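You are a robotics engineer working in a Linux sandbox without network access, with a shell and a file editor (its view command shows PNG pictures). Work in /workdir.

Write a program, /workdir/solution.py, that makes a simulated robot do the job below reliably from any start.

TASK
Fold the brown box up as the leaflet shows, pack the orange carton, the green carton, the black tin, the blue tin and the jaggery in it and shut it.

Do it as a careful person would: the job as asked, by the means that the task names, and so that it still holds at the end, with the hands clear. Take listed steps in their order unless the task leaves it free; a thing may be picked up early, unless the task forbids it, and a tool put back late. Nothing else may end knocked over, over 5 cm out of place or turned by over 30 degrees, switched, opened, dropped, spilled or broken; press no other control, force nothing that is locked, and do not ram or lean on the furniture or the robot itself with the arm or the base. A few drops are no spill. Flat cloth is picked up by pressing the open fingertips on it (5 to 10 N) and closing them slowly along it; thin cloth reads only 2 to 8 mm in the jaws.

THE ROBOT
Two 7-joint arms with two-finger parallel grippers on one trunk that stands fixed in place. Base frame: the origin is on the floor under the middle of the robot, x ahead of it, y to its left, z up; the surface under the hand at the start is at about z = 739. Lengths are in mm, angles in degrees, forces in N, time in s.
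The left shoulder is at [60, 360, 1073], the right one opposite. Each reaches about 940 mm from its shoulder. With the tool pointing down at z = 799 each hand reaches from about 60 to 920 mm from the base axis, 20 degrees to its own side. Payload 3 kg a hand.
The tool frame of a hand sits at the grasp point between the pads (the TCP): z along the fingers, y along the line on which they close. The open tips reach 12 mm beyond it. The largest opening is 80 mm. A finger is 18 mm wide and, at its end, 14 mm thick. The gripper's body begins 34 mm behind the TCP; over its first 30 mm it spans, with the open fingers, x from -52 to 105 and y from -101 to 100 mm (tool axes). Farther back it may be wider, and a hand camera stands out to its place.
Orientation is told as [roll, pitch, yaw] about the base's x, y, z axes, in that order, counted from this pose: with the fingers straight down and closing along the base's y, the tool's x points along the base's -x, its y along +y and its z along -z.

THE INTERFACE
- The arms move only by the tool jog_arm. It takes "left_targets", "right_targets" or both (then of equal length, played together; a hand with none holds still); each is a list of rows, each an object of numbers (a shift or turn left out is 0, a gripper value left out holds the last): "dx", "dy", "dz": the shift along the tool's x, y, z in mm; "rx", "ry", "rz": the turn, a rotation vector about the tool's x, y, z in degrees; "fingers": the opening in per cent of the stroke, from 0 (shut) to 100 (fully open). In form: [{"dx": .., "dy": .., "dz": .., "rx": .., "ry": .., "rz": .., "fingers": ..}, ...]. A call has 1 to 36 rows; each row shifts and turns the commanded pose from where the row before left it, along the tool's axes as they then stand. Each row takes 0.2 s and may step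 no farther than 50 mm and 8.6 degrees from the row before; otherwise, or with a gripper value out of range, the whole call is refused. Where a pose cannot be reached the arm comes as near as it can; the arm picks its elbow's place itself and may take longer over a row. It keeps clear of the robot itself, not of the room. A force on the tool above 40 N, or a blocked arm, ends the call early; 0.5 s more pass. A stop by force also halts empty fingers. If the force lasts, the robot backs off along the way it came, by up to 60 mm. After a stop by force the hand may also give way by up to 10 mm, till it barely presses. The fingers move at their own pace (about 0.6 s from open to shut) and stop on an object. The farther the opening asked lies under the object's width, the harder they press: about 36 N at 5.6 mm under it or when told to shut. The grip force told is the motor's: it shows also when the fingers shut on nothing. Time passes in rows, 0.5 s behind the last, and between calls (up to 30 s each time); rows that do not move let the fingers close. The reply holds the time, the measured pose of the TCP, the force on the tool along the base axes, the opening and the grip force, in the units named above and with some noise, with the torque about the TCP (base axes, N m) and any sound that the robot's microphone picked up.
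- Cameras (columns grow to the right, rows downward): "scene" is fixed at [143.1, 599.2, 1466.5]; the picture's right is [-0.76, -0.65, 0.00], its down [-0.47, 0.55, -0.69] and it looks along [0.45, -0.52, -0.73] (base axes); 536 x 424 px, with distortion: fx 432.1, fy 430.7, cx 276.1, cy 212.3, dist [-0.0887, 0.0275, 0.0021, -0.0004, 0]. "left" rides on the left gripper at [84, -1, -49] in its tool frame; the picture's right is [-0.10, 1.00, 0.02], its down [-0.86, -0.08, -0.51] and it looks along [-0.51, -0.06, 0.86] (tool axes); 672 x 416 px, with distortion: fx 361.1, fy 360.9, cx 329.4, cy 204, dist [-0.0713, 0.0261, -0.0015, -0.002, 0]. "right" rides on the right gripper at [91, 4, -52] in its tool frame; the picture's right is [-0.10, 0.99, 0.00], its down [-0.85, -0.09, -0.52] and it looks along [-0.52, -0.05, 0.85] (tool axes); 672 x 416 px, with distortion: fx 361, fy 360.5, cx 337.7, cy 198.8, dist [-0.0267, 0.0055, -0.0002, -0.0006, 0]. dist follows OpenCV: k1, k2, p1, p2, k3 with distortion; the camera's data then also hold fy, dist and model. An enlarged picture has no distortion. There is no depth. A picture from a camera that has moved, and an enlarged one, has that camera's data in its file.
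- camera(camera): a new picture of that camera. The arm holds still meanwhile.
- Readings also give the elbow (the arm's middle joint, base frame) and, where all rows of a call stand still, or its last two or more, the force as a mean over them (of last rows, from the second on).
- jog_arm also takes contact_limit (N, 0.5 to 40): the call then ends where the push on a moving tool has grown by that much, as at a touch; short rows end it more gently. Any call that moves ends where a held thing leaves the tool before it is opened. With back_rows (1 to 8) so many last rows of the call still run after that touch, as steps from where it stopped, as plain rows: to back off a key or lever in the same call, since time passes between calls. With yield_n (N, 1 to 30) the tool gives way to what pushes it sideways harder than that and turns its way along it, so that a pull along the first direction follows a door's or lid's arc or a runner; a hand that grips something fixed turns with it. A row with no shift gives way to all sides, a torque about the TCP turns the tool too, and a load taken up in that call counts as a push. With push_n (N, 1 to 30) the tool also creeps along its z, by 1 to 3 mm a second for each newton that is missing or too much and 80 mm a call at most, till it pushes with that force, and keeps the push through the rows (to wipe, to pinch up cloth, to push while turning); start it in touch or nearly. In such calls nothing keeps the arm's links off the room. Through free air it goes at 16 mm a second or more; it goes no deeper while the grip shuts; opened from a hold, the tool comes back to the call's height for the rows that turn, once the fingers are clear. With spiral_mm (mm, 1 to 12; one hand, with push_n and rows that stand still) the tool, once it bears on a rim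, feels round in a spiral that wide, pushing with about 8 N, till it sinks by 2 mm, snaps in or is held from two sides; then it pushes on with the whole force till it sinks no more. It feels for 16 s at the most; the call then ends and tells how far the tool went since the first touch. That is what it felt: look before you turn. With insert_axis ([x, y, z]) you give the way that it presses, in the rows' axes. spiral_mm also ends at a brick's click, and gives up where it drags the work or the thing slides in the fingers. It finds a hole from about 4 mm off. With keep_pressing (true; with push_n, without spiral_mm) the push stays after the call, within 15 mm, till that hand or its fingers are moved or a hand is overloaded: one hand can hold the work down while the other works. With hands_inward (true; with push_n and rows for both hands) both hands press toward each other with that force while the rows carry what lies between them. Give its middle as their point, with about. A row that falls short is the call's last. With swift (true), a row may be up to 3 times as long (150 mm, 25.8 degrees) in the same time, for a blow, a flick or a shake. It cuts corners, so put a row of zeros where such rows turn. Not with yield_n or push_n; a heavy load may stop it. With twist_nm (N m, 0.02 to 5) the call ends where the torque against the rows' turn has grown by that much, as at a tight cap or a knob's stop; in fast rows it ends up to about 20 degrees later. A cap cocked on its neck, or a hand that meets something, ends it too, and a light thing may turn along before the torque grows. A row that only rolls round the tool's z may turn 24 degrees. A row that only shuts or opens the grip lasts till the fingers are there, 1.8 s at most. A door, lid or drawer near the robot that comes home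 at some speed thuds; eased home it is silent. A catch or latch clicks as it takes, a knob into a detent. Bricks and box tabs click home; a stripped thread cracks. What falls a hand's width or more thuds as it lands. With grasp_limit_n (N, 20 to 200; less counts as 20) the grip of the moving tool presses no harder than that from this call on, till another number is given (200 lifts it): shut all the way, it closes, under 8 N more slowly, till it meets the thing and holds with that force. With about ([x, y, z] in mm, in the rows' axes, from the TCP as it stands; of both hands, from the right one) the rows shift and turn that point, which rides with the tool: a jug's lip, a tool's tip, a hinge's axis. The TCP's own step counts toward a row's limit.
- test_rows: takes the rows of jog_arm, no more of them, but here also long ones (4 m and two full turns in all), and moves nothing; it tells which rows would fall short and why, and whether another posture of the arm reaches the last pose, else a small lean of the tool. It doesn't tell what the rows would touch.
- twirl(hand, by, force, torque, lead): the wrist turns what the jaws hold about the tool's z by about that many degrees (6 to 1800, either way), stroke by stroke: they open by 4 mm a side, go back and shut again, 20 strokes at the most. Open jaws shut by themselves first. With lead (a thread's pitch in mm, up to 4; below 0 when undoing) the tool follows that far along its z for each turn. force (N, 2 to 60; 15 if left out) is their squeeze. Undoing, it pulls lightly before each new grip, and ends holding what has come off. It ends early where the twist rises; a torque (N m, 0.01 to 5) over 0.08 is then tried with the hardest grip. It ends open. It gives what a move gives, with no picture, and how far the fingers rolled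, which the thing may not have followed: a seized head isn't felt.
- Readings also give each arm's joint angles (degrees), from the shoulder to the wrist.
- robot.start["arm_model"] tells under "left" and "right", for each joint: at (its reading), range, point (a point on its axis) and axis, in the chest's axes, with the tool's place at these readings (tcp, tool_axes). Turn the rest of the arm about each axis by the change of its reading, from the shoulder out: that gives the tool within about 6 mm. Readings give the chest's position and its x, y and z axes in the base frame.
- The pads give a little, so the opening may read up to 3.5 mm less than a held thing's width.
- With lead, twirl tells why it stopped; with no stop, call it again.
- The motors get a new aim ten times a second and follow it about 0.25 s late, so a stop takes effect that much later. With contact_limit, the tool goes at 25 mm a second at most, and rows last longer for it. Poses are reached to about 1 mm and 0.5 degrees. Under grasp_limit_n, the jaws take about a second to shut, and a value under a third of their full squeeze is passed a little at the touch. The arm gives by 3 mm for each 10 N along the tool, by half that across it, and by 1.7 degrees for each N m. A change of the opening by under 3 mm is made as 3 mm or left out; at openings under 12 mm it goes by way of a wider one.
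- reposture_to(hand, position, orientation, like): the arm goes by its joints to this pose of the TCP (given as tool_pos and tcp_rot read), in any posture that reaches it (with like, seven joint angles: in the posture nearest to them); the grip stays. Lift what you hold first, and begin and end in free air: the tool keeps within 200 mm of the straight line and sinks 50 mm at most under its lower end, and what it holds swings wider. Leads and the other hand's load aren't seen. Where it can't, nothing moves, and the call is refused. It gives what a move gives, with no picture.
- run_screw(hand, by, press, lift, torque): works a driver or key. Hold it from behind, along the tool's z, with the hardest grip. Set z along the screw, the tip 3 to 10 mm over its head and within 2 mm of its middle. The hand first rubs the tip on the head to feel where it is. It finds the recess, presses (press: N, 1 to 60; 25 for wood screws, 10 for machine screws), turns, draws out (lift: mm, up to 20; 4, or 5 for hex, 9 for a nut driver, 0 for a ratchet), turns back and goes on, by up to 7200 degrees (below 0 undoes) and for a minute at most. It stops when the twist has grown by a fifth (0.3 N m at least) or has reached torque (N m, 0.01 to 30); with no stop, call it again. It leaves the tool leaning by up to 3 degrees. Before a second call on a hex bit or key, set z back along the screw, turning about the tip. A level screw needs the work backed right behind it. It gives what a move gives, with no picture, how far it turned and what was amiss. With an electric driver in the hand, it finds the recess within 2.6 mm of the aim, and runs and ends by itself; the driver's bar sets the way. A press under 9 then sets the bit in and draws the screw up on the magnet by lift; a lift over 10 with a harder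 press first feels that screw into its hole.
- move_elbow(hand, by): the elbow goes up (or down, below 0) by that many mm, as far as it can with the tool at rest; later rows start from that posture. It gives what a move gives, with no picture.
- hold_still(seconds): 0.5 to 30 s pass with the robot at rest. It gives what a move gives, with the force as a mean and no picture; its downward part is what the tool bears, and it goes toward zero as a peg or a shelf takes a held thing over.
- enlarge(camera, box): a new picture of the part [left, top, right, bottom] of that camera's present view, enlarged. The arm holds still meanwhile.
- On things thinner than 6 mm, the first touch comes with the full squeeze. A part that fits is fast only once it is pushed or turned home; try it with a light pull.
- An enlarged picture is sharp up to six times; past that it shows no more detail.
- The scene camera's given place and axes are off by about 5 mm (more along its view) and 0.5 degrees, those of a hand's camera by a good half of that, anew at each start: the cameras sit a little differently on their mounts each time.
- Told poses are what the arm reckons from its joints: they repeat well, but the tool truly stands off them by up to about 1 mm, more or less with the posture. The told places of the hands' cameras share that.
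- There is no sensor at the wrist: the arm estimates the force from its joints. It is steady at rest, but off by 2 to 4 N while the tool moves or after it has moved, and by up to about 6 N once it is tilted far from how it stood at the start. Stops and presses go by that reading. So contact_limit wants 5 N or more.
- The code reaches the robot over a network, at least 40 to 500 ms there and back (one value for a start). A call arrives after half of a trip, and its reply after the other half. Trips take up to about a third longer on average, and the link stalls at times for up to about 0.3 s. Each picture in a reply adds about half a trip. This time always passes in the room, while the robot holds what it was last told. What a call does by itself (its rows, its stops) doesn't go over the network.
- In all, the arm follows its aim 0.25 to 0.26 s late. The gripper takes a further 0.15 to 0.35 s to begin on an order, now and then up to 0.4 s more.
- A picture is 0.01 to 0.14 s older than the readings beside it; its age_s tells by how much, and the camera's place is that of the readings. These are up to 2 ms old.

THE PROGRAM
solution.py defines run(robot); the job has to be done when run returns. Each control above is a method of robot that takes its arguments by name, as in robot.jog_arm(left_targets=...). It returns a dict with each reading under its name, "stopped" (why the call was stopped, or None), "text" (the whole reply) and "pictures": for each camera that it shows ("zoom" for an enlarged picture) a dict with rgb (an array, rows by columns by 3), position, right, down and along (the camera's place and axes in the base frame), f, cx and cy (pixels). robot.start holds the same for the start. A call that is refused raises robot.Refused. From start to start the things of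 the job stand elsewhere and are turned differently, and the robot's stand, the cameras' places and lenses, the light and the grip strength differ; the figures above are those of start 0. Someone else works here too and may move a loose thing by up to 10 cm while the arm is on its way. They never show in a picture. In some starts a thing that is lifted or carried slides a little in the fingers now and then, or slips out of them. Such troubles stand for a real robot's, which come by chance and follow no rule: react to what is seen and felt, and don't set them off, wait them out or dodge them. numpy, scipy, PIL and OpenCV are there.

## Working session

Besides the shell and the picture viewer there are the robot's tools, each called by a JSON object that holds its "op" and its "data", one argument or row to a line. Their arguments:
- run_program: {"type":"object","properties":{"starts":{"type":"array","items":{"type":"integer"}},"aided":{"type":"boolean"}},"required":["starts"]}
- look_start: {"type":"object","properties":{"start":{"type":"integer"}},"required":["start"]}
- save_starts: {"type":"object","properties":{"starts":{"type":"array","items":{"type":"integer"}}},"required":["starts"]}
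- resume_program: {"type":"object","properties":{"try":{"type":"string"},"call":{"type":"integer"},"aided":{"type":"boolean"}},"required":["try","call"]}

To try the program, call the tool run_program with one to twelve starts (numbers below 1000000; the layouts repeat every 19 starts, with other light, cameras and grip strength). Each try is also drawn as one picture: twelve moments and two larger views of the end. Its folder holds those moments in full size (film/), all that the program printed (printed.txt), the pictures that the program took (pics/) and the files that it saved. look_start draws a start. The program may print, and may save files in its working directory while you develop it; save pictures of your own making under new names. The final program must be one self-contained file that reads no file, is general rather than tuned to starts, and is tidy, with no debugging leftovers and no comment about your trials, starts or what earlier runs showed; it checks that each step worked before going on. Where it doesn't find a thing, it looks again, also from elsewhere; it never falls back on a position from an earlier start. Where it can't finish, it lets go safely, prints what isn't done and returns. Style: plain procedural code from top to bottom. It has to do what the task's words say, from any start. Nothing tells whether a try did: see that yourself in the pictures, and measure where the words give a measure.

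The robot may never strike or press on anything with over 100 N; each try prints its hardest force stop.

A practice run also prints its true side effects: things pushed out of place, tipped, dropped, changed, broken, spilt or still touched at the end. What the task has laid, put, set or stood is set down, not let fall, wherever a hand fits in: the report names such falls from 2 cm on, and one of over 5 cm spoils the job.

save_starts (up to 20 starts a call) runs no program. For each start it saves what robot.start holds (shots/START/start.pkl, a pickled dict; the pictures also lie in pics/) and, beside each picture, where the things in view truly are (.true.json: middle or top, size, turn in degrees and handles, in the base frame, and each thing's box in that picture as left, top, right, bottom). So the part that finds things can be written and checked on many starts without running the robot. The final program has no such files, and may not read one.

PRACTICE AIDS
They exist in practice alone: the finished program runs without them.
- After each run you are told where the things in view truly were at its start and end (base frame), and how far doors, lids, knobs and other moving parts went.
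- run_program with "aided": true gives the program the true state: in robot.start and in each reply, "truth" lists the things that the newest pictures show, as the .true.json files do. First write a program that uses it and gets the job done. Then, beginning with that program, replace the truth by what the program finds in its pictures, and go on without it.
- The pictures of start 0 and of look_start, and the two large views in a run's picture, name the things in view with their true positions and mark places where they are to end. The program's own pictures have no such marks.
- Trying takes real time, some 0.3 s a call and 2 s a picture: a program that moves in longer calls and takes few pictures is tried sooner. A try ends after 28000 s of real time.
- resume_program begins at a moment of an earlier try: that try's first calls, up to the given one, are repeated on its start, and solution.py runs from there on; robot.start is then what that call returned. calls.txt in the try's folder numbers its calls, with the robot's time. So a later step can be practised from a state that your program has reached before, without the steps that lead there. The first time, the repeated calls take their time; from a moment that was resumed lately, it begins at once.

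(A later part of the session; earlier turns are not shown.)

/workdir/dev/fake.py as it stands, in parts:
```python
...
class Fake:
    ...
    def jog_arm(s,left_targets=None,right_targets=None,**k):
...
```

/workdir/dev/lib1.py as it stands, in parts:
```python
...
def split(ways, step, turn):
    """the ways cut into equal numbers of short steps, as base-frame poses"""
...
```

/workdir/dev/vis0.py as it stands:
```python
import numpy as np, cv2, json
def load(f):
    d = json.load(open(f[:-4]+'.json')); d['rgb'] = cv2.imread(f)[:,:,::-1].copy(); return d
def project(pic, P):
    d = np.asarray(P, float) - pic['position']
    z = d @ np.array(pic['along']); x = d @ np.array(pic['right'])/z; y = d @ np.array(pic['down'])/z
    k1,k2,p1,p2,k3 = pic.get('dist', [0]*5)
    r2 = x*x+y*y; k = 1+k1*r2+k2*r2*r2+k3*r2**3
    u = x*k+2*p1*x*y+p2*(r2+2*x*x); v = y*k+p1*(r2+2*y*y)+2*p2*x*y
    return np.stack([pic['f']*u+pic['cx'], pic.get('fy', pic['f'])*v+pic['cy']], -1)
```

View /tmp/m.png

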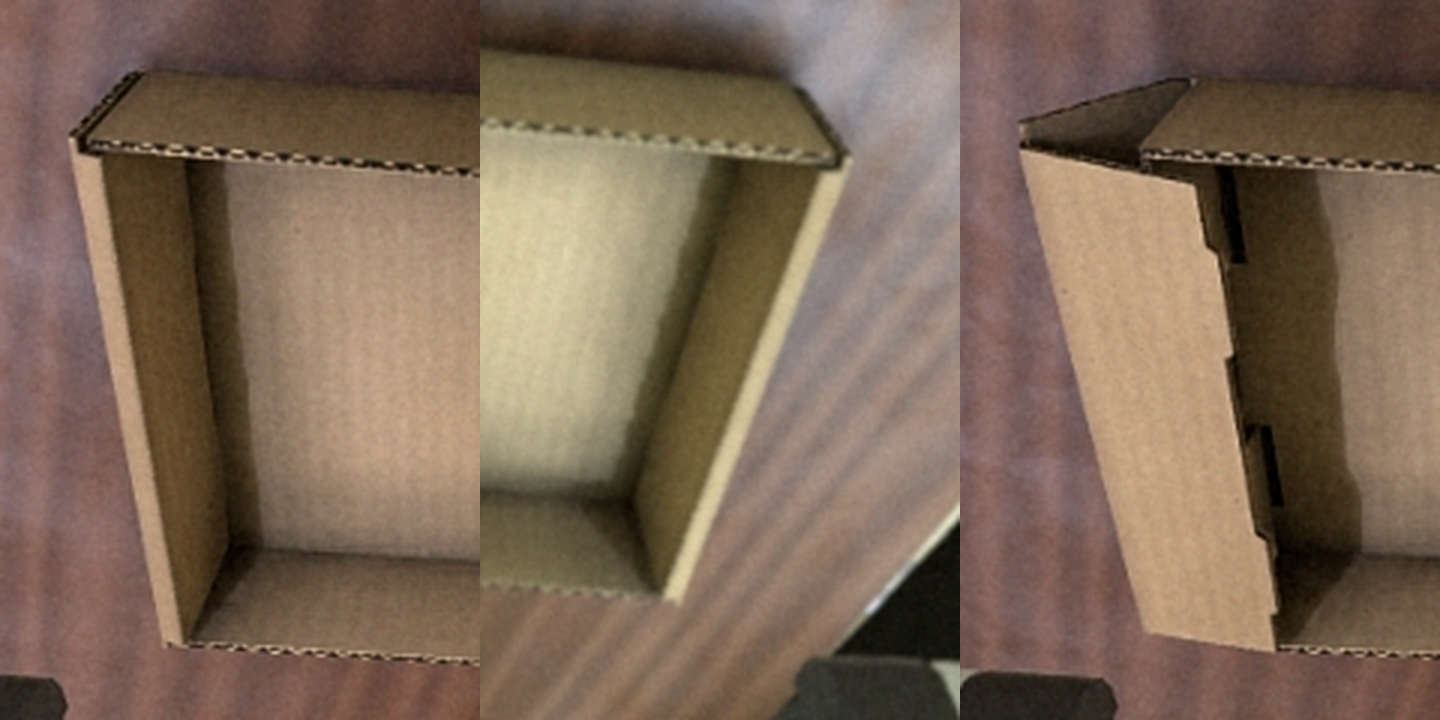

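```bash
cd /workdir; cat > solution.py <<'EOF'
def run(robot):
    print('\n'.join(l for l in robot.start['text'].split('\n') if not l.startswith(('chest','left_el','right_el','left_tor','right_tor')))[:1500])
EOF
```

```text
(no output)
```

{"op": "resume_program", "data": {
  "try": "100_start105",
  "call": 208
}}

```text
start 105: the program ran to its end; ended at 474 s after 0 calls; force stops 0; side effects: remedy box is still touched; remedy box lid is still touched; picture: runs/102_start105/film.png
truly, at the start (base frame, mm): brown box middle [497.0, 96.0, 742.0], turned -54.0 degrees; orange carton middle [565.0, -157.0, 758.0], turned -22.0 degrees; brown box inside top [498.0, 97.0, 744.0], turned -54.0 degrees; green carton middle [650.0, -213.0, 758.0], turned -37.0 degrees; black tin middle [642.0, -322.0, 758.0], turned 122.0 degrees; blue tin middle [526.0, -292.0, 758.0], turned 32.0 degrees; jaggery middle [550.0, -375.0, 758.0], turned -29.0 degrees; remedy board middle [598.0, -275.0, 744.0], turned -16.0 degrees; brown box back wall middle [582.0, 157.0, 742.0], turned to -0.0 degrees (shut 90.0, open 0.0); brown box left side middle [429.0, 191.0, 742.0], turned to 0.0 degrees (shut 90.0, open 0.0); brown box front wall middle [412.0, 35.0, 742.0], turned to -0.0 degrees (shut 90.0, open 0.0); brown box right side middle [565.0, 1.0, 742.0], turned to 0.0 degrees (shut 90.0, open 0.0); brown box left back ear middle [513.0, 251.0, 742.0], turned to 0.0 degrees (shut 90.0, open 0.0); brown box right back ear middle [649.0, 62.0, 742.0], turned to 0.0 degrees (shut 90.0, open 0.0); brown box wall top middle [389.0, 19.0, 742.0], turned to -0.0 degrees (shut 90.0, open 0.0); brown box left front ear middle [344.0, 129.0, 742.0],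 turned to -0.0 degrees (shut 90.0, open 0.0)
truly, at the end (base frame, mm): brown box middle [446.0, 154.0, 742.0], turned -76.0 degrees; orange carton middle [565.0, -157.0, 758.0], turned -22.0 degrees; brown box inside top [448.0, 154.0, 744.0], turned -76.0 degrees; green carton middle [650.0, -213.0, 758.0], turned -37.0 degrees; black tin middle [642.0, -322.0, 758.0], turned 122.0 degrees; blue tin middle [526.0, -292.0, 758.0], turned 32.0 degrees; jaggery middle [550.0, -375.0, 758.0], turned -29.0 degrees; brown box right front ear middle [387.0, 76.0, 767.0], turned to 89.6 degrees (shut 90.0, open 0.0); brown box back wall middle [548.0, 178.0, 742.0], turned to -0.0 degrees (shut 90.0, open 0.0); brown box front wall middle [369.0, 135.0, 767.0], turned to 89.8 degrees (shut 90.0, open 0.0); brown box inner wall middle [376.0, 137.0, 770.0], turned to 108.4 degrees (shut 90.0, open 0.0); brown box wall top middle [372.0, 136.0, 793.0], turned to 69.6 degrees (shut 90.0, open 0.0); brown box left back ear middle [517.0, 281.0, 767.0], turned to -33.6 degrees (shut 90.0, open 0.0); brown box right side middle [468.0, 65.0, 767.0], turned to 90.2 degrees (shut 90.0, open 0.0); brown box left side middle [425.0, 243.0, 767.0], turned to 90.4 degrees (shut 90.0, open 0.0); brown box lid middle [644.0, 202.0, 742.0], turned to 0.0 degrees (shut 90.0, open 0.0)
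truly, parts that move: brown box back wall turns from 90 (shut) to 0 (open) degrees: -0 at the start, -2.2 to 14 on the way, -0 at the end; brown box left side turns from 90 (shut) to 0 (open) degrees: 0 at the start, 0 to 155.7 on the way, 90.4 at the end; brown box front wall turns from 90 (shut) to 0 (open) degrees: -0 at the start, -0 to 90.7 on the way, 89.8 at the end; brown box right side turns from 90 (shut) to 0 (open) degrees: 0 at the start, 0 to 154.1 on the way, 90.2 at the end; brown box left back ear turns from 90 (shut) to 0 (open) degrees: 0 at the start, -62 to 0.2 on the way, -33.6 at the end; brown box right back ear turns from 90 (shut) to 0 (open) degrees: 0 at the start, -56.6 to 0.1 on the way, -29.9 at the end; brown box wall top turns from 90 (shut) to 0 (open) degrees: -0 at the start, -0.1 to 98.2 on the way, 69.6 at the end; brown box left front ear turns from 90 (shut) to 0 (open) degrees: -0 at the start, -62.1 to 155.2 on the way, 91.3 at the end
clock: 474.1
left_tool_pos: [533.2, 216.8, 757.8]
left_tcp_rot: [0.0, -18.0, -75.9]
left_ft_force: [-5.1, -1.2, 16.0]
left_mean force: [-5.47, -1.15, 16.18]
left_opening: 74.9
left_finger_force: 0.1
left_joint angles: [-33.0, 39.8, 36.3, 137.4, -39.8, 7.2, -40.6]
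right_tool_pos: [385.5, 86.7, 765.5]
right_tcp_rot: [-1.1, -0.5, 104.0]
right_ft_force: [-0.1, -1.9, 1.3]
right_mean force: [-0.36, -2.59, 1.34]
right_opening: 15.9
right_finger_force: 0.1
right_joint angles: [8.3, 44.6, 42.3, 121.1, -55.8, 34.9, -13.1]
right joints allow a turn about the tool's z of: [210.0, -200.0]
```

{"op": "resume_program", "data": {
  "try": "100_start105",
  "call": 209
}}

```text
start 105: the program ran to its end; ended at 475 s after 0 calls; force stops 1, the hardest at 40 N; side effects: remedy box is still touched; remedy box lid is still touched; remedy box roll is still touched; picture: runs/103_start105/film.png
truly, at the start (base frame, mm): brown box middle [497.0, 96.0, 742.0], turned -54.0 degrees; orange carton middle [565.0, -157.0, 758.0], turned -22.0 degrees; brown box inside top [498.0, 97.0, 744.0], turned -54.0 degrees; green carton middle [650.0, -213.0, 758.0], turned -37.0 degrees; black tin middle [642.0, -322.0, 758.0], turned 122.0 degrees; blue tin middle [526.0, -292.0, 758.0], turned 32.0 degrees; jaggery middle [550.0, -375.0, 758.0], turned -29.0 degrees; remedy board middle [598.0, -275.0, 744.0], turned -16.0 degrees; brown box back wall middle [582.0, 157.0, 742.0], turned to -0.0 degrees (shut 90.0, open 0.0); brown box left side middle [429.0, 191.0, 742.0], turned to 0.0 degrees (shut 90.0, open 0.0); brown box front wall middle [412.0, 35.0, 742.0], turned to -0.0 degrees (shut 90.0, open 0.0); brown box right side middle [565.0, 1.0, 742.0], turned to 0.0 degrees (shut 90.0, open 0.0); brown box left back ear middle [513.0, 251.0, 742.0], turned to 0.0 degrees (shut 90.0, open 0.0); brown box right back ear middle [649.0, 62.0, 742.0], turned to 0.0 degrees (shut 90.0, open 0.0); brown box wall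 top middle [389.0, 19.0, 742.0], turned to -0.0 degrees (shut 90.0, open 0.0); brown box left front ear middle [344.0, 129.0, 742.0], turned to -0.0 degrees (shut 90.0, open 0.0)
truly, at the end (base frame, mm): brown box middle [446.0, 154.0, 742.0], turned -76.0 degrees; orange carton middle [565.0, -157.0, 758.0], turned -22.0 degrees; brown box inside top [448.0, 155.0, 744.0], turned -76.0 degrees; green carton middle [650.0, -213.0, 758.0], turned -37.0 degrees; black tin middle [642.0, -322.0, 758.0], turned 122.0 degrees; blue tin middle [526.0, -292.0, 758.0], turned 32.0 degrees; jaggery middle [550.0, -375.0, 758.0], turned -29.0 degrees; brown box right front ear middle [387.0, 76.0, 767.0], turned to 89.6 degrees (shut 90.0, open 0.0); brown box back wall middle [548.0, 179.0, 742.0], turned to 0.0 degrees (shut 90.0, open 0.0); brown box front wall middle [369.0, 136.0, 767.0], turned to 89.7 degrees (shut 90.0, open 0.0); brown box inner wall middle [376.0, 137.0, 770.0], turned to 108.2 degrees (shut 90.0, open 0.0); brown box wall top middle [373.0, 136.0, 793.0], turned to 69.8 degrees (shut 90.0, open 0.0); brown box left back ear middle [517.0, 281.0, 767.0], turned to -33.6 degrees (shut 90.0, open 0.0); brown box right side middle [468.0, 65.0, 767.0], turned to 90.2 degrees (shut 90.0, open 0.0); brown box left side middle [425.0, 243.0, 767.0], turned to 90.4 degrees (shut 90.0, open 0.0); brown box lid middle [644.0, 202.0, 742.0], turned to -0.0 degrees (shut 90.0, open 0.0)
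truly, parts that move: brown box back wall turns from 90 (shut) to 0 (open) degrees: -0 at the start, -0 to -0 on the way, 0 at the end; brown box left side turns from 90 (shut) to 0 (open) degrees: 0 at the start, 0 to 90.4 on the way, 90.4 at the end; brown box front wall turns from 90 (shut) to 0 (open) degrees: -0 at the start, -0 to 89.8 on the way, 89.7 at the end; brown box right side turns from 90 (shut) to 0 (open) degrees: 0 at the start, 0 to 90.2 on the way, 90.2 at the end; brown box left back ear turns from 90 (shut) to 0 (open) degrees: 0 at the start, -33.6 to 0 on the way, -33.6 at the end; brown box right back ear turns from 90 (shut) to 0 (open) degrees: 0 at the start, 0 to 0 on the way, 0 at the end; brown box wall top turns from 90 (shut) to 0 (open) degrees: -0 at the start, -0 to 69.8 on the way, 69.8 at the end; brown box left front ear turns from 90 (shut) to 0 (open) degrees: -0 at the start, -0 to -0 on the way, -0 at the end
clock: 475.1
left_tool_pos: [533.2, 216.9, 758.1]
left_tcp_rot: [0.0, -17.9, -75.9]
left_ft_force: [0.3, 0.1, 1.2]
left_opening: 74.8
left_finger_force: 0.1
left_joint angles: [-33.0, 39.7, 36.4, 137.5, -39.7, 7.2, -40.6]
right_tool_pos: [383.2, 85.0, 761.8]
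right_tcp_rot: [-0.6, -0.5, 104.4]
right_ft_force: [0.4, 0.0, 0.8]
right_opening: 15.9
right_finger_force: 0.1
right_joint angles: [8.3, 45.0, 42.1, 121.2, -55.8, 34.8, -13.6]
right joints allow a turn about the tool's z of: [210.0, -200.0]
stops so far: 1, the hardest at 40 N
stopped in row 2 (right hand): the force on the tool passed its limit at 40 N (the readings are from after the stop); the commanded pose is now the measured one
```

```bash
cd /workdir; cat > solution.py <<'EOF'
def p(r):
    print(r['clock'], r['right_tool_pos'], r['right_tcp_rot'], r['right_ft_force'], r['right_opening'], r['right_finger_force'], [l for l in r['text'].split('\n') if not l.startswith(('chest','left','right','clock'))])
def run(robot):
    p(robot.start)
    p(robot.jog_arm(right_targets=[dict(fingers=0)], grasp_limit_n=20))
    p(robot.jog_arm(right_targets=[dict(dz=8/6, fingers=0)]*6))
    p(robot.jog_arm(right_targets=[dict(fingers=20)], grasp_limit_n=200))
    p(robot.jog_arm(right_targets=[dict(dz=-12.5/9, fingers=20)]*9))
EOF
```

```text
(no output)
```

{"op": "resume_program", "data": {
  "try": "100_start105",
  "call": 205
}}

```text
start 105: the program ran to its end; ended at 477 s after 4 calls; force stops 0; side effects: remedy box is still touched; remedy box inner is still touched; remedy box lid is still touched; picture: runs/104_start105/film.png
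truly, at the start (base frame, mm): brown box middle [497.0, 96.0, 742.0], turned -54.0 degrees; orange carton middle [565.0, -157.0, 758.0], turned -22.0 degrees; brown box inside top [498.0, 97.0, 744.0], turned -54.0 degrees; green carton middle [650.0, -213.0, 758.0], turned -37.0 degrees; black tin middle [642.0, -322.0, 758.0], turned 122.0 degrees; blue tin middle [526.0, -292.0, 758.0], turned 32.0 degrees; jaggery middle [550.0, -375.0, 758.0], turned -29.0 degrees; remedy board middle [598.0, -275.0, 744.0], turned -16.0 degrees; brown box back wall middle [582.0, 157.0, 742.0], turned to -0.0 degrees (shut 90.0, open 0.0); brown box left side middle [429.0, 191.0, 742.0], turned to 0.0 degrees (shut 90.0, open 0.0); brown box front wall middle [412.0, 35.0, 742.0], turned to -0.0 degrees (shut 90.0, open 0.0); brown box right side middle [565.0, 1.0, 742.0], turned to 0.0 degrees (shut 90.0, open 0.0); brown box left back ear middle [513.0, 251.0, 742.0], turned to 0.0 degrees (shut 90.0, open 0.0); brown box right back ear middle [649.0, 62.0, 742.0], turned to 0.0 degrees (shut 90.0, open 0.0); brown box wall top middle [389.0, 19.0, 742.0], turned to -0.0 degrees (shut 90.0, open 0.0); brown box left front ear middle [344.0, 129.0, 742.0], turned to -0.0 degrees (shut 90.0, open 0.0)
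truly, at the end (base frame, mm): brown box middle [446.0, 154.0, 745.0], turned -77.0 degrees; orange carton middle [565.0, -157.0, 758.0], turned -22.0 degrees; brown box inside top [448.0, 155.0, 747.0], turned -77.0 degrees; green carton middle [650.0, -213.0, 758.0], turned -37.0 degrees; black tin middle [642.0, -322.0, 758.0], turned 122.0 degrees; blue tin middle [526.0, -292.0, 758.0], turned 32.0 degrees; jaggery middle [550.0, -375.0, 758.0], turned -29.0 degrees; brown box right front ear middle [387.0, 76.0, 773.0], turned to 89.6 degrees (shut 90.0, open 0.0); brown box back wall middle [547.0, 178.0, 742.0], turned to 2.1 degrees (shut 90.0, open 0.0); brown box front wall middle [370.0, 136.0, 773.0], turned to 89.7 degrees (shut 90.0, open 0.0); brown box inner wall middle [377.0, 138.0, 775.0], turned to 107.5 degrees (shut 90.0, open 0.0); brown box wall top middle [374.0, 137.0, 799.0], turned to 69.8 degrees (shut 90.0, open 0.0); brown box left back ear middle [518.0, 281.0, 767.0], turned to -33.6 degrees (shut 90.0, open 0.0); brown box right side middle [468.0, 65.0, 770.0], turned to 90.2 degrees (shut 90.0, open 0.0); brown box left side middle [426.0, 243.0, 770.0], turned to 90.4 degrees (shut 90.0, open 0.0); brown box lid middle [644.0, 201.0, 742.0], turned to 0.0 degrees (shut 90.0, open 0.0)
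truly, parts that move: brown box back wall turns from 90 (shut) to 0 (open) degrees: -0 at the start, -2.2 to 14 on the way, 2.1 at the end; brown box left side turns from 90 (shut) to 0 (open) degrees: 0 at the start, 0 to 155.7 on the way, 90.4 at the end; brown box front wall turns from 90 (shut) to 0 (open) degrees: -0 at the start, -0 to 90.7 on the way, 89.7 at the end; brown box right side turns from 90 (shut) to 0 (open) degrees: 0 at the start, 0 to 154.1 on the way, 90.2 at the end; brown box left back ear turns from 90 (shut) to 0 (open) degrees: 0 at the start, -62 to 0.2 on the way, -33.6 at the end; brown box right back ear turns from 90 (shut) to 0 (open) degrees: 0 at the start, -56.6 to 0.1 on the way, -29.9 at the end; brown box wall top turns from 90 (shut) to 0 (open) degrees: -0 at the start, -0.1 to 98.2 on the way, 69.8 at the end; brown box left front ear turns from 90 (shut) to 0 (open) degrees: -0 at the start, -62.1 to 155.2 on the way, 91.3 at the end
468.8 [386.0, 85.5, 770.0] [-1.2, -0.3, 104.4] [12.6, 2.5, 3.3] 15.6 16.3 []
470.2 [385.5, 85.4, 769.9] [-1.0, -0.4, 104.2] [11.8, 2.2, 3.8] 14.2 16.0 []
472.5 [385.1, 85.4, 769.4] [-0.9, -0.4, 104.2] [6.3, -5.2, 21.2] 13.1 17.6 []
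474.2 [385.7, 85.5, 769.7] [-1.0, -0.4, 104.5] [1.0, -0.8, 0.2] 15.6 0.0 []
476.7 [382.9, 84.2, 771.0] [-0.2, -0.2, 104.3] [6.1, 1.7, -2.7] 16.2 3.4 []
```

```bash
cd /workdir; cat dev/logs.py; cat > /tmp/c.py <<'EOF'
import glob,pickle,re,numpy as np,cv2,sys,os
def load(p):
    L=[]
    with open(p,'rb') as f:
        while True:
            try: L.append(pickle.load(f))
            except EOFError: return L
rz=lambda a: cv2.Rodrigues(np.array([0,0,np.radians(a)]))[0]
for d in sorted(glob.glob('/workdir/runs/*')):
    n=int(os.path.basename(d)[:3])
    if not int(sys.argv[1])<=n<=int(sys.argv[2]) or not os.path.exists(d+'/notes.txt'): continue
    c=re.findall(r'(\d+) heard: click',open(d+'/notes.txt').read()+open(d+'/printed.txt').read())
    if not c: continue
    L=load(d+'/log.pkl'); c=int(c[0])
    off=1 if L[0].get('clock',9)>0.5 else 0
    t=os.path.basename(d)
    k=c-off
    rows=[]
    for j in range(k-10,k+3):
        r=L[j]
        if 'right_tool_pos' not in r: continue
        o,y=r['frame']; p=(np.array(r['right_tool_pos'])-o)@rz(y); F=np.array(r['right_ft_force'])@rz(y)
        if r['right_opening']<20 and p[2]<40: rows.append('%s%.0f,%.0f F%.0f,%.0f g%.1f'%('*' if j==k else '',p[1],p[2]-12.2,F[1],F[2],r['right_opening']))
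    print(t[:3],t[9:],' | '.join(rows))
EOF
python /tmp/c.py 85 95
```

```text
import pickle,glob,numpy as np,sys
sys.path.insert(0,'/workdir')
import solution as m
def load(n,start='*'):
    f=glob.glob('/workdir/runs/%03d_start%s/log.pkl'%(n,start))[0]; out=[]
    with open(f,'rb') as h:
        while True:
            try: out.append(pickle.load(h))
            except EOFError: return out
def tell(L,ks):
    for k in ks:
        r=L[k]
        if 'left_tool_pos' not in r: continue
        m.state.update(reply=r,origin=r['frame'][0],yaw=r['frame'][1]); m.DBG['n']=k; m.show('',*m.HAND)
if __name__=='__main__': tell(load(int(sys.argv[1]),sys.argv[2]),eval(sys.argv[3]))
086 63 -77,16 F13,0 g18.4 | -77,16 F12,1 g18.2 | -77,15 F4,26 g18.0 | -77,15 F-1,0 g13.8 | -79,14 F8,-5 g17.9 | -80,14 F8,-1 g9.4 | -80,11 F0,18 g9.4 | -80,11 F0,-0 g16.3 | *-82,15 F1,-2 g16.3
086 65 -77,16 F7,1 g14.6 | -79,16 F4,2 g10.3 | *-79,13 F-4,24 g9.5 | -78,13 F-1,-1 g16.4 | -82,14 F0,-4 g16.6
086 68 -77,16 F11,2 g13.7 | -79,16 F5,4 g9.4 | *-79,13 F-2,25 g9.4 | -79,14 F-0,0 g16.6 | -81,14 F2,-1 g16.6
086 69 -77,16 F10,1 g15.6 | -78,16 F7,3 g12.9 | -79,11 F-1,22 g10.2 | -79,11 F-0,2 g16.2 | *-82,16 F1,0 g16.5
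086 71 -77,17 F10,4 g13.7 | -79,17 F7,5 g9.4 | *-78,13 F1,24 g9.5 | -78,13 F1,0 g16.4 | -81,15 F3,-1 g16.8
086 72 -76,17 F11,0 g17.7 | -76,17 F10,0 g17.4 | -76,15 F5,28 g17.2 | -77,16 F-0,2 g15.1 | -81,16 F3,-0 g17.2 | -80,16 F6,1 g9.4 | *-80,14 F-1,26 g9.4 | -80,14 F0,0 g16.4 | -82,15 F2,-1 g16.6
086 73 -77,17 F8,2 g15.0 | -78,17 F8,1 g13.6 | -77,13 F2,23 g13.6 | -77,13 F0,1 g15.6 | -79,14 F6,-4 g16.7 | -79,14 F6,-0 g9.2 | *-79,11 F-1,20 g9.5 | -79,11 F-1,-0 g16.3 | -81,15 F1,-2 g16.7
086 75 -77,16 F10,1 g15.5 | -79,16 F7,2 g11.2 | *-79,14 F-2,24 g9.5 | -79,14 F-1,-1 g16.5 | -81,15 F2,-2 g16.8
086 81 -77,17 F10,3 g12.8 | -79,17 F8,4 g9.9 | *-79,14 F-0,24 g9.6 | -79,14 F-0,-2 g16.3 | -81,15 F2,-4 g16.6
093 100 -77,16 F8,1 g14.0 | -79,16 F6,3 g9.2 | *-79,15 F-0,26 g9.4 | -79,15 F0,0 g16.4 | -81,15 F3,-2 g16.6
093 76 -78,17 F-2,-1 g9.2 | *-80,15 F2,3 g13.2 | -79,15 F5,3 g9.6 | -79,13 F2,24 g9.6
093 77 -77,17 F10,0 g14.2 | -79,17 F4,4 g9.2 | *-79,15 F-2,26 g9.6 | -79,15 F-1,0 g16.5 | -81,15 F2,-3 g16.5
093 78 -78,17 F10,2 g14.0 | -79,17 F10,2 g11.2 | *-79,14 F0,24 g9.6 | -79,14 F1,-0 g16.4 | -81,14 F2,-4 g16.8
093 79 -77,16 F11,-0 g13.9 | -79,16 F6,2 g10.1 | *-79,13 F0,26 g9.5 | -79,13 F-0,1 g16.4 | -81,14 F3,-3 g16.8
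093 82 -76,17 F9,5 g16.3 | -76,17 F8,5 g16.0 | -76,15 F4,28 g14.8 | -76,15 F0,0 g16.3 | -78,15 F8,-3 g17.9 | -78,14 F11,0 g9.5 | -79,10 F2,15 g9.5 | -79,10 F-0,-1 g16.3 | *-81,14 F2,-1 g16.3
093 83 -77,16 F13,2 g13.9 | -78,16 F7,3 g9.9 | *-78,14 F2,25 g9.4 | -78,14 F1,1 g16.3 | -81,14 F2,-2 g16.8
093 89 -77,16 F11,-0 g15.6 | -79,16 F7,0 g10.1 | *-79,14 F-1,24 g9.6 | -79,14 F-0,-0 g16.4 | -81,15 F3,-3 g16.6
```

```bash
cd /workdir; grep -l "tabs did not" runs/*/printed.txt; grep -h "retry\|STOP" runs/0[7-9]*/printed.txt | cut -c1-90 | sed 's/^ *[0-9]* //' | sort | uniq -c | sort -rn | head -20; cat dev/shut.py dev/vt.py; sed -n 190,222p runs/100_start104/calls.txt | awk '{printf "%s %s %s; ", $1,$2,substr($4,1,4)}'
cat > solution.py <<'EOF'
def p(r):
    print(r['clock'], r['right_tool_pos'], r['right_ft_force'], r['right_opening'], r['right_finger_force'], [l for l in r['text'].split('\n') if not l.startswith(('chest','left','right','clock'))])
def run(robot):
    p(robot.start)
    for dz in (8,12.5,12.5):
        p(robot.jog_arm(right_targets=[dict(fingers=0)], grasp_limit_n=20))
        p(robot.jog_arm(right_targets=[dict(dz=dz/8, fingers=0)]*8))
        p(robot.jog_arm(right_targets=[dict(fingers=20)], grasp_limit_n=200))
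        p(robot.jog_arm(right_targets=[dict(dz=-12.5, fingers=20)]))
EOF
```

```text
      5 retry: a pose is out of reach
      5 retry rebend_wing the wing is not between the fingers
      4 STOP in row 36 (right hand): the force on the tool passed its limit at 4
      2 retry: the left wing is not between the fingers
      2 retry: stopped in row 36 (right hand): the force on the tool passed its limit at 46 N (t
      2 retry tuck_lid stopped in row 8 (left hand): the force on the tool passed its limit at 4
      2 retry fold_lid the left wing is not between the fingers
      2 retry fold_lid test
      2 retry fold_lid stopped in row 7 (right hand): the force on the tool passed its limit at 
      2 STOP in row 10 (left hand): the force on the tool passed its limit at 40
      1 retry: stopped in row 6 (left hand): the force on the tool passed its limit at 40 N (the
      1 retry: stopped in row 4 (right hand): the force on the tool passed its limit at 45 N (th
      1 retry: stopped in row 36 (right hand): the force on the tool passed its limit at 48 N (t
      1 retry: stopped in row 36 (right hand): the force on the tool passed its limit at 43 N (t
      1 retry: stopped in row 3 (right hand): the force on the tool passed its limit at 44 N (th
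      1 retry: stopped in row 10 (left hand): the force on the tool passed its limit at 40 N (th
      1 retry: neither wing stands
      1 retry tuck_lid stopped in row 8 (left hand): the force on the tool passed its limit at 5
      1 retry shut_lid the left lid wing will not stay in place
      1 retry fold_front stopped in row 5 (left hand): the force on the tool passed its limit at
import sys; sys.path.insert(0,'/workdir/dev')
from vt import *
W=lambda e: {k:(0,0,{'lid':99,'back wall':100}.get(k,120)) for k in e}
SH={'back wall':88,'lid':92,'lid flap':88}
for n,st in ((84,58),(84,60),(86,65),(86,73),(86,68),(86,72),(86,75)):
    S=states(n,st); m.state['mounts']=S[-1][1]['mounts']; m.state['settled']=['z']+list(m.LOCKED); G=[g for g in shots(n,st) if len(g[1])==2]
    i=[s['box'].get('lid',0)>70 for k,s in S].index(True); b0=S[i-1][1]['box']; g=[g for g in G if g[0]<S[i][0]][-1]; V=g[1]
    print(st,S[i][0],g[0],end=': ')
    for b in (S[i][1]['box'],m.fit_box(dict(b0,**SH),V,m.PLACE,(14,9,5)),m._read_box([dict(b0,**SH)],V,W(SH)),m._read_box([b0],V,W(SH))):
        print('x%.0f BW%.0f L%.0f F%.0f m%.0f |'%(b['x'],b['back wall'],b['lid'],b['lid flap'],m.merit(b,V)),end=' ')
    print()
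import sys; sys.path.insert(0,'/workdir/dev')
from logs import *
import vis0, cv2, time
FOLDS=[p[0] for p in m.box_model()[0][1:]]
def shots(n,start='*',T=None):
    """groups of pictures taken in a row: (tag, views, truth so far)"""
    L=load(n,start); d=glob.glob('/workdir/runs/%03d_start%s'%(n,start))[0]
    K=[k for k,r in enumerate(L) if k and 'taken' in r]
    fs=dict(zip(K,sorted(glob.glob(d+'/pics/*.png'),key=lambda f:int(f.split('/')[-1].split('_')[0]))[3 if glob.glob(d+'/pics/000_*') else 1:])); T=dict(T or {}); out=[]
    for k,r in enumerate(L):
        T.update({t['name']:t for t in r.get('truth') or []})
        if 'left_tool_pos' in r: m.state.update(reply=r,origin=r['frame'][0],yaw=r['frame'][1])
        if k in fs and 'zoom' not in fs[k] and 'scene' not in fs[k]:
            if k-1 not in fs or not out: out.append([k,[],None])
            out[-1][1].append(m.as_view(1 if 'right' in fs[k] else -1,vis0.load(fs[k]))); out[-1][2]=dict(T)
    return out
def diff(a,b,tol=2): return ' '.join('%s %.1f'%(k,a[k]-b[k]) for k in ('x','y','z','yaw'))+' |'+''.join(' %s %d/%d'%(m.SHORT[k],round(a[k]),round(b[k])) for k in FOLDS if abs(a[k]-b[k])>tol)
def true_box(T):
    b=T['brown box']; box=dict(x=b['centre'][0],y=b['centre'][1],z=b['centre'][2]-1.5,yaw=b['yaw'])
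    box.update({n:T.get('brown box '+n,{}).get('now',0) for n in FOLDS}); return box
def draw(box,views,k=1):
    out=[]
    for v,(P,t) in zip(views,m.box_edges(box,views)):
        im=cv2.resize(v['rgb'][:,:,::-1].astype(np.uint8),None,fx=k,fy=k,interpolation=cv2.INTER_CUBIC); s=m.showing(box,v,P)
        for (u,w),c in zip(m.project(v,P[s]),m.edge_marks(box,[v])): cv2.circle(im,(int((u+.5)*k*16-8),int((w+.5)*k*16-8)),18,(0,255*float(c),255*float(1-c)),-1,cv2.LINE_AA,4)
        out.append(im)
    return np.hstack(out)
def states(n,st):
    out=[]
    with open('/workdir/runs/%03d_start%d/state.pkl'%(n,st),'rb') as f:
        while True:
            try: out.append(pickle.load(f))
            except EOFError: return out
190 462.4 jog_; 191 469.9 jog_; 192 473.7 hold; 193 476.7 jog_; 194 478.5 jog_; 195 480.4 jog_; 196 488.5 jog_; 197 491.2 jog_; 198 496.2 jog_; 199 497.6 jog_; 200 501.3 jog_; 201 502.7 jog_; 202 506.4 jog_; 203 507.8 jog_; 204 509.9 jog_; 205 511.3 repo; 206 513.3 jog_; 207 514.7 jog_; 208 516.4 jog_; 209 517.7 repo; 210 519.8 jog_; 211 520.8 jog_; 212 521.1 came; 213 521.8 came; 214 524.9 jog_; 215 525.2 came; 216 525.8 came; 217 529.9 jog_; 218 530.2 came; 219 530.7 came; 220 536.9 jog_; 221 539.0 jog_; 222 541.5 jog_; 
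```

{"op": "resume_program", "data": {
  "try": "100_start105",
  "call": 205
}}

```text
start 105: the program ran to its end; ended at 488 s after 12 calls; force stops 0; side effects: remedy box is still touched; remedy box inner is still touched; remedy box lid is still touched; picture: runs/105_start105/film.png
truly, at the start (base frame, mm): brown box middle [497.0, 96.0, 742.0], turned -54.0 degrees; orange carton middle [565.0, -157.0, 758.0], turned -22.0 degrees; brown box inside top [498.0, 97.0, 744.0], turned -54.0 degrees; green carton middle [650.0, -213.0, 758.0], turned -37.0 degrees; black tin middle [642.0, -322.0, 758.0], turned 122.0 degrees; blue tin middle [526.0, -292.0, 758.0], turned 32.0 degrees; jaggery middle [550.0, -375.0, 758.0], turned -29.0 degrees; remedy board middle [598.0, -275.0, 744.0], turned -16.0 degrees; brown box back wall middle [582.0, 157.0, 742.0], turned to -0.0 degrees (shut 90.0, open 0.0); brown box left side middle [429.0, 191.0, 742.0], turned to 0.0 degrees (shut 90.0, open 0.0); brown box front wall middle [412.0, 35.0, 742.0], turned to -0.0 degrees (shut 90.0, open 0.0); brown box right side middle [565.0, 1.0, 742.0], turned to 0.0 degrees (shut 90.0, open 0.0); brown box left back ear middle [513.0, 251.0, 742.0], turned to 0.0 degrees (shut 90.0, open 0.0); brown box right back ear middle [649.0, 62.0, 742.0], turned to 0.0 degrees (shut 90.0, open 0.0); brown box wall top middle [389.0, 19.0, 742.0], turned to -0.0 degrees (shut 90.0, open 0.0); brown box left front ear middle [344.0, 129.0, 742.0], turned to -0.0 degrees (shut 90.0, open 0.0)
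truly, at the end (base frame, mm): brown box middle [445.0, 154.0, 742.0], turned -76.0 degrees; orange carton middle [565.0, -157.0, 758.0], turned -22.0 degrees; brown box inside top [447.0, 154.0, 744.0], turned -76.0 degrees; green carton middle [650.0, -213.0, 758.0], turned -37.0 degrees; black tin middle [642.0, -322.0, 758.0], turned 122.0 degrees; blue tin middle [526.0, -292.0, 758.0], turned 32.0 degrees; jaggery middle [550.0, -375.0, 758.0], turned -29.0 degrees; brown box right front ear middle [386.0, 76.0, 767.0], turned to 89.6 degrees (shut 90.0, open 0.0); brown box back wall middle [547.0, 178.0, 742.0], turned to -0.0 degrees (shut 90.0, open 0.0); brown box front wall middle [368.0, 135.0, 767.0], turned to 89.5 degrees (shut 90.0, open 0.0); brown box inner wall middle [375.0, 137.0, 769.0], turned to 98.8 degrees (shut 90.0, open 0.0); brown box wall top middle [371.0, 136.0, 793.0], turned to 80.3 degrees (shut 90.0, open 0.0); brown box left back ear middle [517.0, 281.0, 767.0], turned to -33.6 degrees (shut 90.0, open 0.0); brown box right side middle [467.0, 65.0, 767.0], turned to 90.2 degrees (shut 90.0, open 0.0); brown box lid middle [643.0, 201.0, 742.0], turned to 0.0 degrees (shut 90.0, open 0.0); brown box left side middle [424.0, 243.0, 767.0], turned to 90.4 degrees (shut 90.0, open 0.0)
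truly, parts that move: brown box back wall turns from 90 (shut) to 0 (open) degrees: -0 at the start, -0 to -0 on the way, -0 at the end; brown box left side turns from 90 (shut) to 0 (open) degrees: 0 at the start, 0 to 90.4 on the way, 90.4 at the end; brown box front wall turns from 90 (shut) to 0 (open) degrees: -0 at the start, -0 to 90 on the way, 89.5 at the end; brown box right side turns from 90 (shut) to 0 (open) degrees: 0 at the start, 0 to 90.2 on the way, 90.2 at the end; brown box left back ear turns from 90 (shut) to 0 (open) degrees: 0 at the start, -33.6 to 0 on the way, -33.6 at the end; brown box right back ear turns from 90 (shut) to 0 (open) degrees: 0 at the start, 0 to 0 on the way, 0 at the end; brown box wall top turns from 90 (shut) to 0 (open) degrees: -0 at the start, -0 to 80.5 on the way, 80.3 at the end; brown box left front ear turns from 90 (shut) to 0 (open) degrees: -0 at the start, -0 to -0 on the way, -0 at the end
468.8 [386.0, 85.5, 770.0] [12.6, 2.5, 3.3] 15.6 16.3 []
470.2 [385.5, 85.4, 769.9] [11.8, 2.2, 3.8] 14.2 16.0 []
472.4 [385.1, 85.4, 769.5] [6.8, -4.6, 22.0] 13.1 17.4 []
474.1 [385.0, 85.5, 769.7] [0.4, -1.6, 0.8] 16.2 0.1 []
475.0 [382.9, 83.5, 771.8] [4.5, 0.3, 0.6] 16.6 2.0 []
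476.4 [383.4, 83.6, 772.2] [6.8, 4.2, 0.8] 9.4 17.0 []
478.7 [383.1, 84.6, 767.2] [1.9, -4.5, 18.2] 9.5 17.3 ['heard: click, click']
480.7 [383.1, 84.4, 767.4] [-0.4, 0.0, 1.0] 16.4 0.0 []
481.6 [381.1, 83.8, 771.4] [0.2, 0.8, 0.1] 16.5 0.1 []
483.2 [382.9, 84.7, 771.9] [4.9, 0.5, 1.0] 9.5 23.5 []
485.5 [382.8, 85.1, 769.4] [0.0, -6.7, 25.3] 9.4 22.4 []
487.2 [382.5, 85.1, 769.6] [0.1, -1.1, -0.1] 16.4 0.0 []
488.0 [380.8, 84.4, 770.8] [0.0, 1.4, -0.7] 16.5 0.3 []
```

```bash
cd /workdir; cat > solution.py <<'EOF'
def p(r):
    print(r['clock'], r['right_tool_pos'], r['right_ft_force'], r['right_opening'], r['right_finger_force'], r['left_ft_force'], [l for l in r['text'].split('\n') if not l.startswith(('chest','left','right','clock'))]); return r
def run(robot):
    p(robot.start)
    for dz in (8,12.5,12.5):
        p(robot.jog_arm(right_targets=[dict(fingers=0)], grasp_limit_n=20))
        p(robot.jog_arm(right_targets=[dict(fingers=0)]*8, push_n=28))
        r=p(robot.jog_arm(right_targets=[dict(fingers=20)], grasp_limit_n=200))
        p(robot.jog_arm(right_targets=[dict(dz=r['right_tool_pos'][2]-767.7, fingers=20)]))
EOF
```

```text
(no output)
```

{"op": "resume_program", "data": {
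  "try": "100_start105",
  "call": 205
}}

```text
start 105: the program ran to its end; ended at 487 s after 12 calls; force stops 1, the hardest at 40 N; side effects: remedy box lid is still touched; remedy box roll is still touched; picture: runs/106_start105/film.png
truly, at the start (base frame, mm): brown box middle [497.0, 96.0, 742.0], turned -54.0 degrees; orange carton middle [565.0, -157.0, 758.0], turned -22.0 degrees; brown box inside top [498.0, 97.0, 744.0], turned -54.0 degrees; green carton middle [650.0, -213.0, 758.0], turned -37.0 degrees; black tin middle [642.0, -322.0, 758.0], turned 122.0 degrees; blue tin middle [526.0, -292.0, 758.0], turned 32.0 degrees; jaggery middle [550.0, -375.0, 758.0], turned -29.0 degrees; remedy board middle [598.0, -275.0, 744.0], turned -16.0 degrees; brown box back wall middle [582.0, 157.0, 742.0], turned to -0.0 degrees (shut 90.0, open 0.0); brown box left side middle [429.0, 191.0, 742.0], turned to 0.0 degrees (shut 90.0, open 0.0); brown box front wall middle [412.0, 35.0, 742.0], turned to -0.0 degrees (shut 90.0, open 0.0); brown box right side middle [565.0, 1.0, 742.0], turned to 0.0 degrees (shut 90.0, open 0.0); brown box left back ear middle [513.0, 251.0, 742.0], turned to 0.0 degrees (shut 90.0, open 0.0); brown box right back ear middle [649.0, 62.0, 742.0], turned to 0.0 degrees (shut 90.0, open 0.0); brown box wall top middle [389.0, 19.0, 742.0], turned to -0.0 degrees (shut 90.0, open 0.0); brown box left front ear middle [344.0, 129.0, 742.0], turned to -0.0 degrees (shut 90.0, open 0.0)
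truly, at the end (base frame, mm): brown box middle [445.0, 154.0, 742.0], turned -76.0 degrees; orange carton middle [565.0, -157.0, 758.0], turned -22.0 degrees; brown box inside top [447.0, 155.0, 744.0], turned -76.0 degrees; green carton middle [650.0, -213.0, 758.0], turned -37.0 degrees; black tin middle [642.0, -322.0, 758.0], turned 122.0 degrees; blue tin middle [526.0, -292.0, 758.0], turned 32.0 degrees; jaggery middle [550.0, -375.0, 758.0], turned -29.0 degrees; brown box right front ear middle [387.0, 76.0, 767.0], turned to 89.6 degrees (shut 90.0, open 0.0); brown box back wall middle [546.0, 180.0, 742.0], turned to -0.0 degrees (shut 90.0, open 0.0); brown box front wall middle [368.0, 135.0, 767.0], turned to 89.8 degrees (shut 90.0, open 0.0); brown box inner wall middle [375.0, 137.0, 768.0], turned to 96.7 degrees (shut 90.0, open 0.0); brown box wall top middle [372.0, 136.0, 793.0], turned to 82.4 degrees (shut 90.0, open 0.0); brown box left back ear middle [515.0, 282.0, 767.0], turned to -33.6 degrees (shut 90.0, open 0.0); brown box right side middle [467.0, 66.0, 767.0], turned to 90.2 degrees (shut 90.0, open 0.0); brown box lid middle [642.0, 204.0, 742.0], turned to 0.0 degrees (shut 90.0, open 0.0); brown box left side middle [423.0, 243.0, 767.0], turned to 90.4 degrees (shut 90.0, open 0.0)
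truly, parts that move: brown box back wall turns from 90 (shut) to 0 (open) degrees: -0 at the start, -0 to -0 on the way, -0 at the end; brown box left side turns from 90 (shut) to 0 (open) degrees: 0 at the start, 0 to 90.4 on the way, 90.4 at the end; brown box front wall turns from 90 (shut) to 0 (open) degrees: -0 at the start, -0 to 89.9 on the way, 89.8 at the end; brown box right side turns from 90 (shut) to 0 (open) degrees: 0 at the start, 0 to 90.2 on the way, 90.2 at the end; brown box left back ear turns from 90 (shut) to 0 (open) degrees: 0 at the start, -33.6 to 0 on the way, -33.6 at the end; brown box right back ear turns from 90 (shut) to 0 (open) degrees: 0 at the start, 0 to 0 on the way, 0 at the end; brown box wall top turns from 90 (shut) to 0 (open) degrees: -0 at the start, -0 to 82.4 on the way, 82.4 at the end; brown box left front ear turns from 90 (shut) to 0 (open) degrees: -0 at the start, -0 to -0 on the way, -0 at the end
468.8 [386.0, 85.5, 770.0] [12.6, 2.5, 3.3] 15.6 16.3 [-6.4, -2.4, 17.3] []
470.2 [385.5, 85.4, 769.9] [11.8, 2.2, 3.8] 14.2 16.0 [-6.4, -2.4, 17.4] []
472.4 [385.2, 85.8, 762.3] [5.8, 1.3, 22.1] 13.7 16.4 [-5.6, -2.2, 16.8] []
474.1 [385.2, 86.3, 762.0] [-0.1, -1.5, 1.2] 16.4 0.0 [-5.1, -1.3, 16.1] []
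475.0 [382.5, 85.3, 761.8] [3.3, 0.7, 6.8] 16.4 0.0 [-5.4, -1.1, 16.2] []
476.4 [383.8, 85.6, 760.7] [6.5, 4.3, 2.9] 9.4 28.8 [-5.1, -1.9, 16.7] []
478.7 [383.8, 85.6, 760.6] [1.9, -4.5, 29.4] 9.4 28.6 [-4.0, -1.8, 15.9] ['heard: click, click']
480.2 [383.8, 85.4, 760.8] [-0.7, 1.5, 0.6] 16.2 0.0 [-5.2, -2.4, 17.0] []
481.1 [383.1, 85.3, 760.3] [4.1, 2.0, 10.9] 16.2 0.1 [-5.2, -2.0, 16.9] []
482.3 [383.6, 85.2, 760.2] [0.7, 0.8, 0.1] 9.4 25.1 [0.5, -0.8, 1.7] ['stops so far: 1, the hardest at 40 N', 'stopped in row 1 (left hand): the force on the tool passed its limit at 40 N (the readings are from after the stop); the commanded pose is now the measured one']
484.6 [384.0, 85.2, 760.3] [-4.3, -9.0, 28.6] 9.4 25.3 [0.8, -0.7, 0.9] ['stops so far: 1, the hardest at 40 N']
486.4 [383.9, 85.2, 760.3] [0.2, 0.4, 1.0] 16.2 0.0 [-0.5, -1.3, 1.5] ['stops so far: 1, the hardest at 40 N']
487.2 [384.2, 85.4, 760.3] [-0.2, -1.9, 8.0] 16.2 0.0 [-0.7, -1.1, 1.1] ['stops so far: 1, the hardest at 40 N']
```

```bash
cd /workdir; cat > solution.py <<'EOF'
def run(robot):
    print('\n'.join(l for l in robot.start['text'].split('\n') if not l.startswith(('chest','left_el','right_el','left_tor','right_tor','left_j','right_j')))[:1500])
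EOF
```

```text
(no output)
```

{"op": "resume_program", "data": {
  "try": "100_start104",
  "call": 198
}}

```text
start 104: the program ran to its end; ended at 496 s after 0 calls; force stops 1, the hardest at 40 N; side effects: remedy box front is still touched; remedy box inner is still touched; remedy box lid is still touched; picture: runs/107_start104/film.png
truly, at the start (base frame, mm): brown box middle [524.0, 251.0, 750.0], turned 5.0 degrees; orange carton middle [645.0, -177.0, 766.0], turned 151.0 degrees; brown box inside top [524.0, 253.0, 752.0], turned 5.0 degrees; green carton middle [691.0, -114.0, 766.0], turned -116.0 degrees; black tin middle [635.0, -76.0, 767.0], turned 71.0 degrees; blue tin middle [574.0, -144.0, 767.0], turned -73.0 degrees; jaggery middle [549.0, -18.0, 767.0], turned -88.0 degrees; brown box right side middle [641.0, 261.0, 750.0], turned to 0.0 degrees (shut 90.0, open 0.0); brown box right front ear middle [649.0, 156.0, 750.0], turned to -0.0 degrees (shut 90.0, open 0.0); remedy leaflet middle [868.0, 293.0, 881.0], turned -76.0 degrees; brown box right back ear middle [632.0, 364.0, 750.0], turned to 0.0 degrees (shut 90.0, open 0.0); brown box front wall middle [533.0, 147.0, 750.0], turned to -0.0 degrees (shut 90.0, open 0.0); brown box wall top middle [535.0, 119.0, 750.0], turned to -0.0 degrees (shut 90.0, open 0.0); brown box inner wall middle [537.0, 91.0, 750.0], turned to -0.0 degrees (shut 90.0, open 0.0); brown box back wall middle [516.0, 355.0, 750.0], turned to -0.0 degrees (shut 90.0, open 0.0); remedy board middle [619.0, -98.0, 753.0], turned -130.0 degrees
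truly, at the end (base frame, mm): brown box middle [435.0, 190.0, 750.0], turned -75.0 degrees; green carton middle [691.0, -114.0, 766.0], turned -116.0 degrees; black tin middle [635.0, -76.0, 767.0], turned 71.0 degrees; brown box right front ear middle [378.0, 110.0, 775.0], turned to 89.6 degrees (shut 90.0, open 0.0); brown box back wall middle [536.0, 217.0, 750.0], turned to 0.1 degrees (shut 90.0, open 0.0); brown box inner wall middle [373.0, 173.0, 777.0], turned to 68.2 degrees (shut 90.0, open 0.0); brown box front wall middle [359.0, 169.0, 776.0], turned to 88.8 degrees (shut 90.0, open 0.0); brown box wall top middle [362.0, 170.0, 800.0], turned to 92.7 degrees (shut 90.0, open 0.0); brown box right side middle [459.0, 101.0, 776.0], turned to 90.2 degrees (shut 90.0, open 0.0); brown box lid middle [632.0, 242.0, 750.0], turned to 0.0 degrees (shut 90.0, open 0.0); brown box left lid wing middle [608.0, 345.0, 750.0], turned to 0.1 degrees (shut 90.0, open 0.0); brown box right back ear middle [559.0, 114.0, 775.0], turned to -29.9 degrees (shut 90.0, open 0.0); brown box right lid wing middle [662.0, 140.0, 751.0], turned to 1.3 degrees (shut 90.0, open 0.0); brown box lid flap middle [723.0, 266.0, 750.0], turned to 0.1 degrees (shut 90.0, open 0.0); remedy board middle [619.0, -98.0, 753.0], turned -130.0 degrees; remedy leaflet middle [868.0, 293.0, 881.0], turned -76.0 degrees
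truly, parts that move: brown box right side turns from 90 (shut) to 0 (open) degrees: 0 at the start, 0 to 154 on the way, 90.2 at the end; brown box right front ear turns from 90 (shut) to 0 (open) degrees: -0 at the start, -56.2 to 154.2 on the way, 89.6 at the end; brown box right back ear turns from 90 (shut) to 0 (open) degrees: 0 at the start, -56.2 to 0.2 on the way, -29.9 at the end; brown box front wall turns from 90 (shut) to 0 (open) degrees: -0 at the start, -0 to 90.6 on the way, 88.8 at the end; brown box wall top turns from 90 (shut) to 0 (open) degrees: -0 at the start, -0.1 to 98.3 on the way, 92.7 at the end; brown box inner wall turns from 90 (shut) to 0 (open) degrees: -0 at the start, -0 to 68.2 on the way, 68.2 at the end; brown box back wall turns from 90 (shut) to 0 (open) degrees: -0 at the start, -0.1 to 13.7 on the way, 0.1 at the end; brown box left back ear turns from 90 (shut) to 0 (open) degrees: 0 at the start, -64 to 0.3 on the way, -34.6 at the end
clock: 496.2
left_tool_pos: [520.7, 254.3, 766.1]
left_tcp_rot: [0.0, -18.0, -74.9]
left_ft_force: [0.1, -0.6, 0.7]
left_opening: 74.6
left_finger_force: 0.1
right_tool_pos: [381.1, 120.6, 777.0]
right_tcp_rot: [-0.9, -0.4, 105.6]
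right_ft_force: [-1.5, -0.8, 2.2]
right_opening: 21.6
right_finger_force: 15.0
right joints allow a turn about the tool's z of: [210.0, -200.0]
stops so far: 1, the hardest at 40 N
stopped in row 19 (left hand): the force on the tool passed its limit at 40 N (the readings are from after the stop); the commanded pose is now the measured one
```

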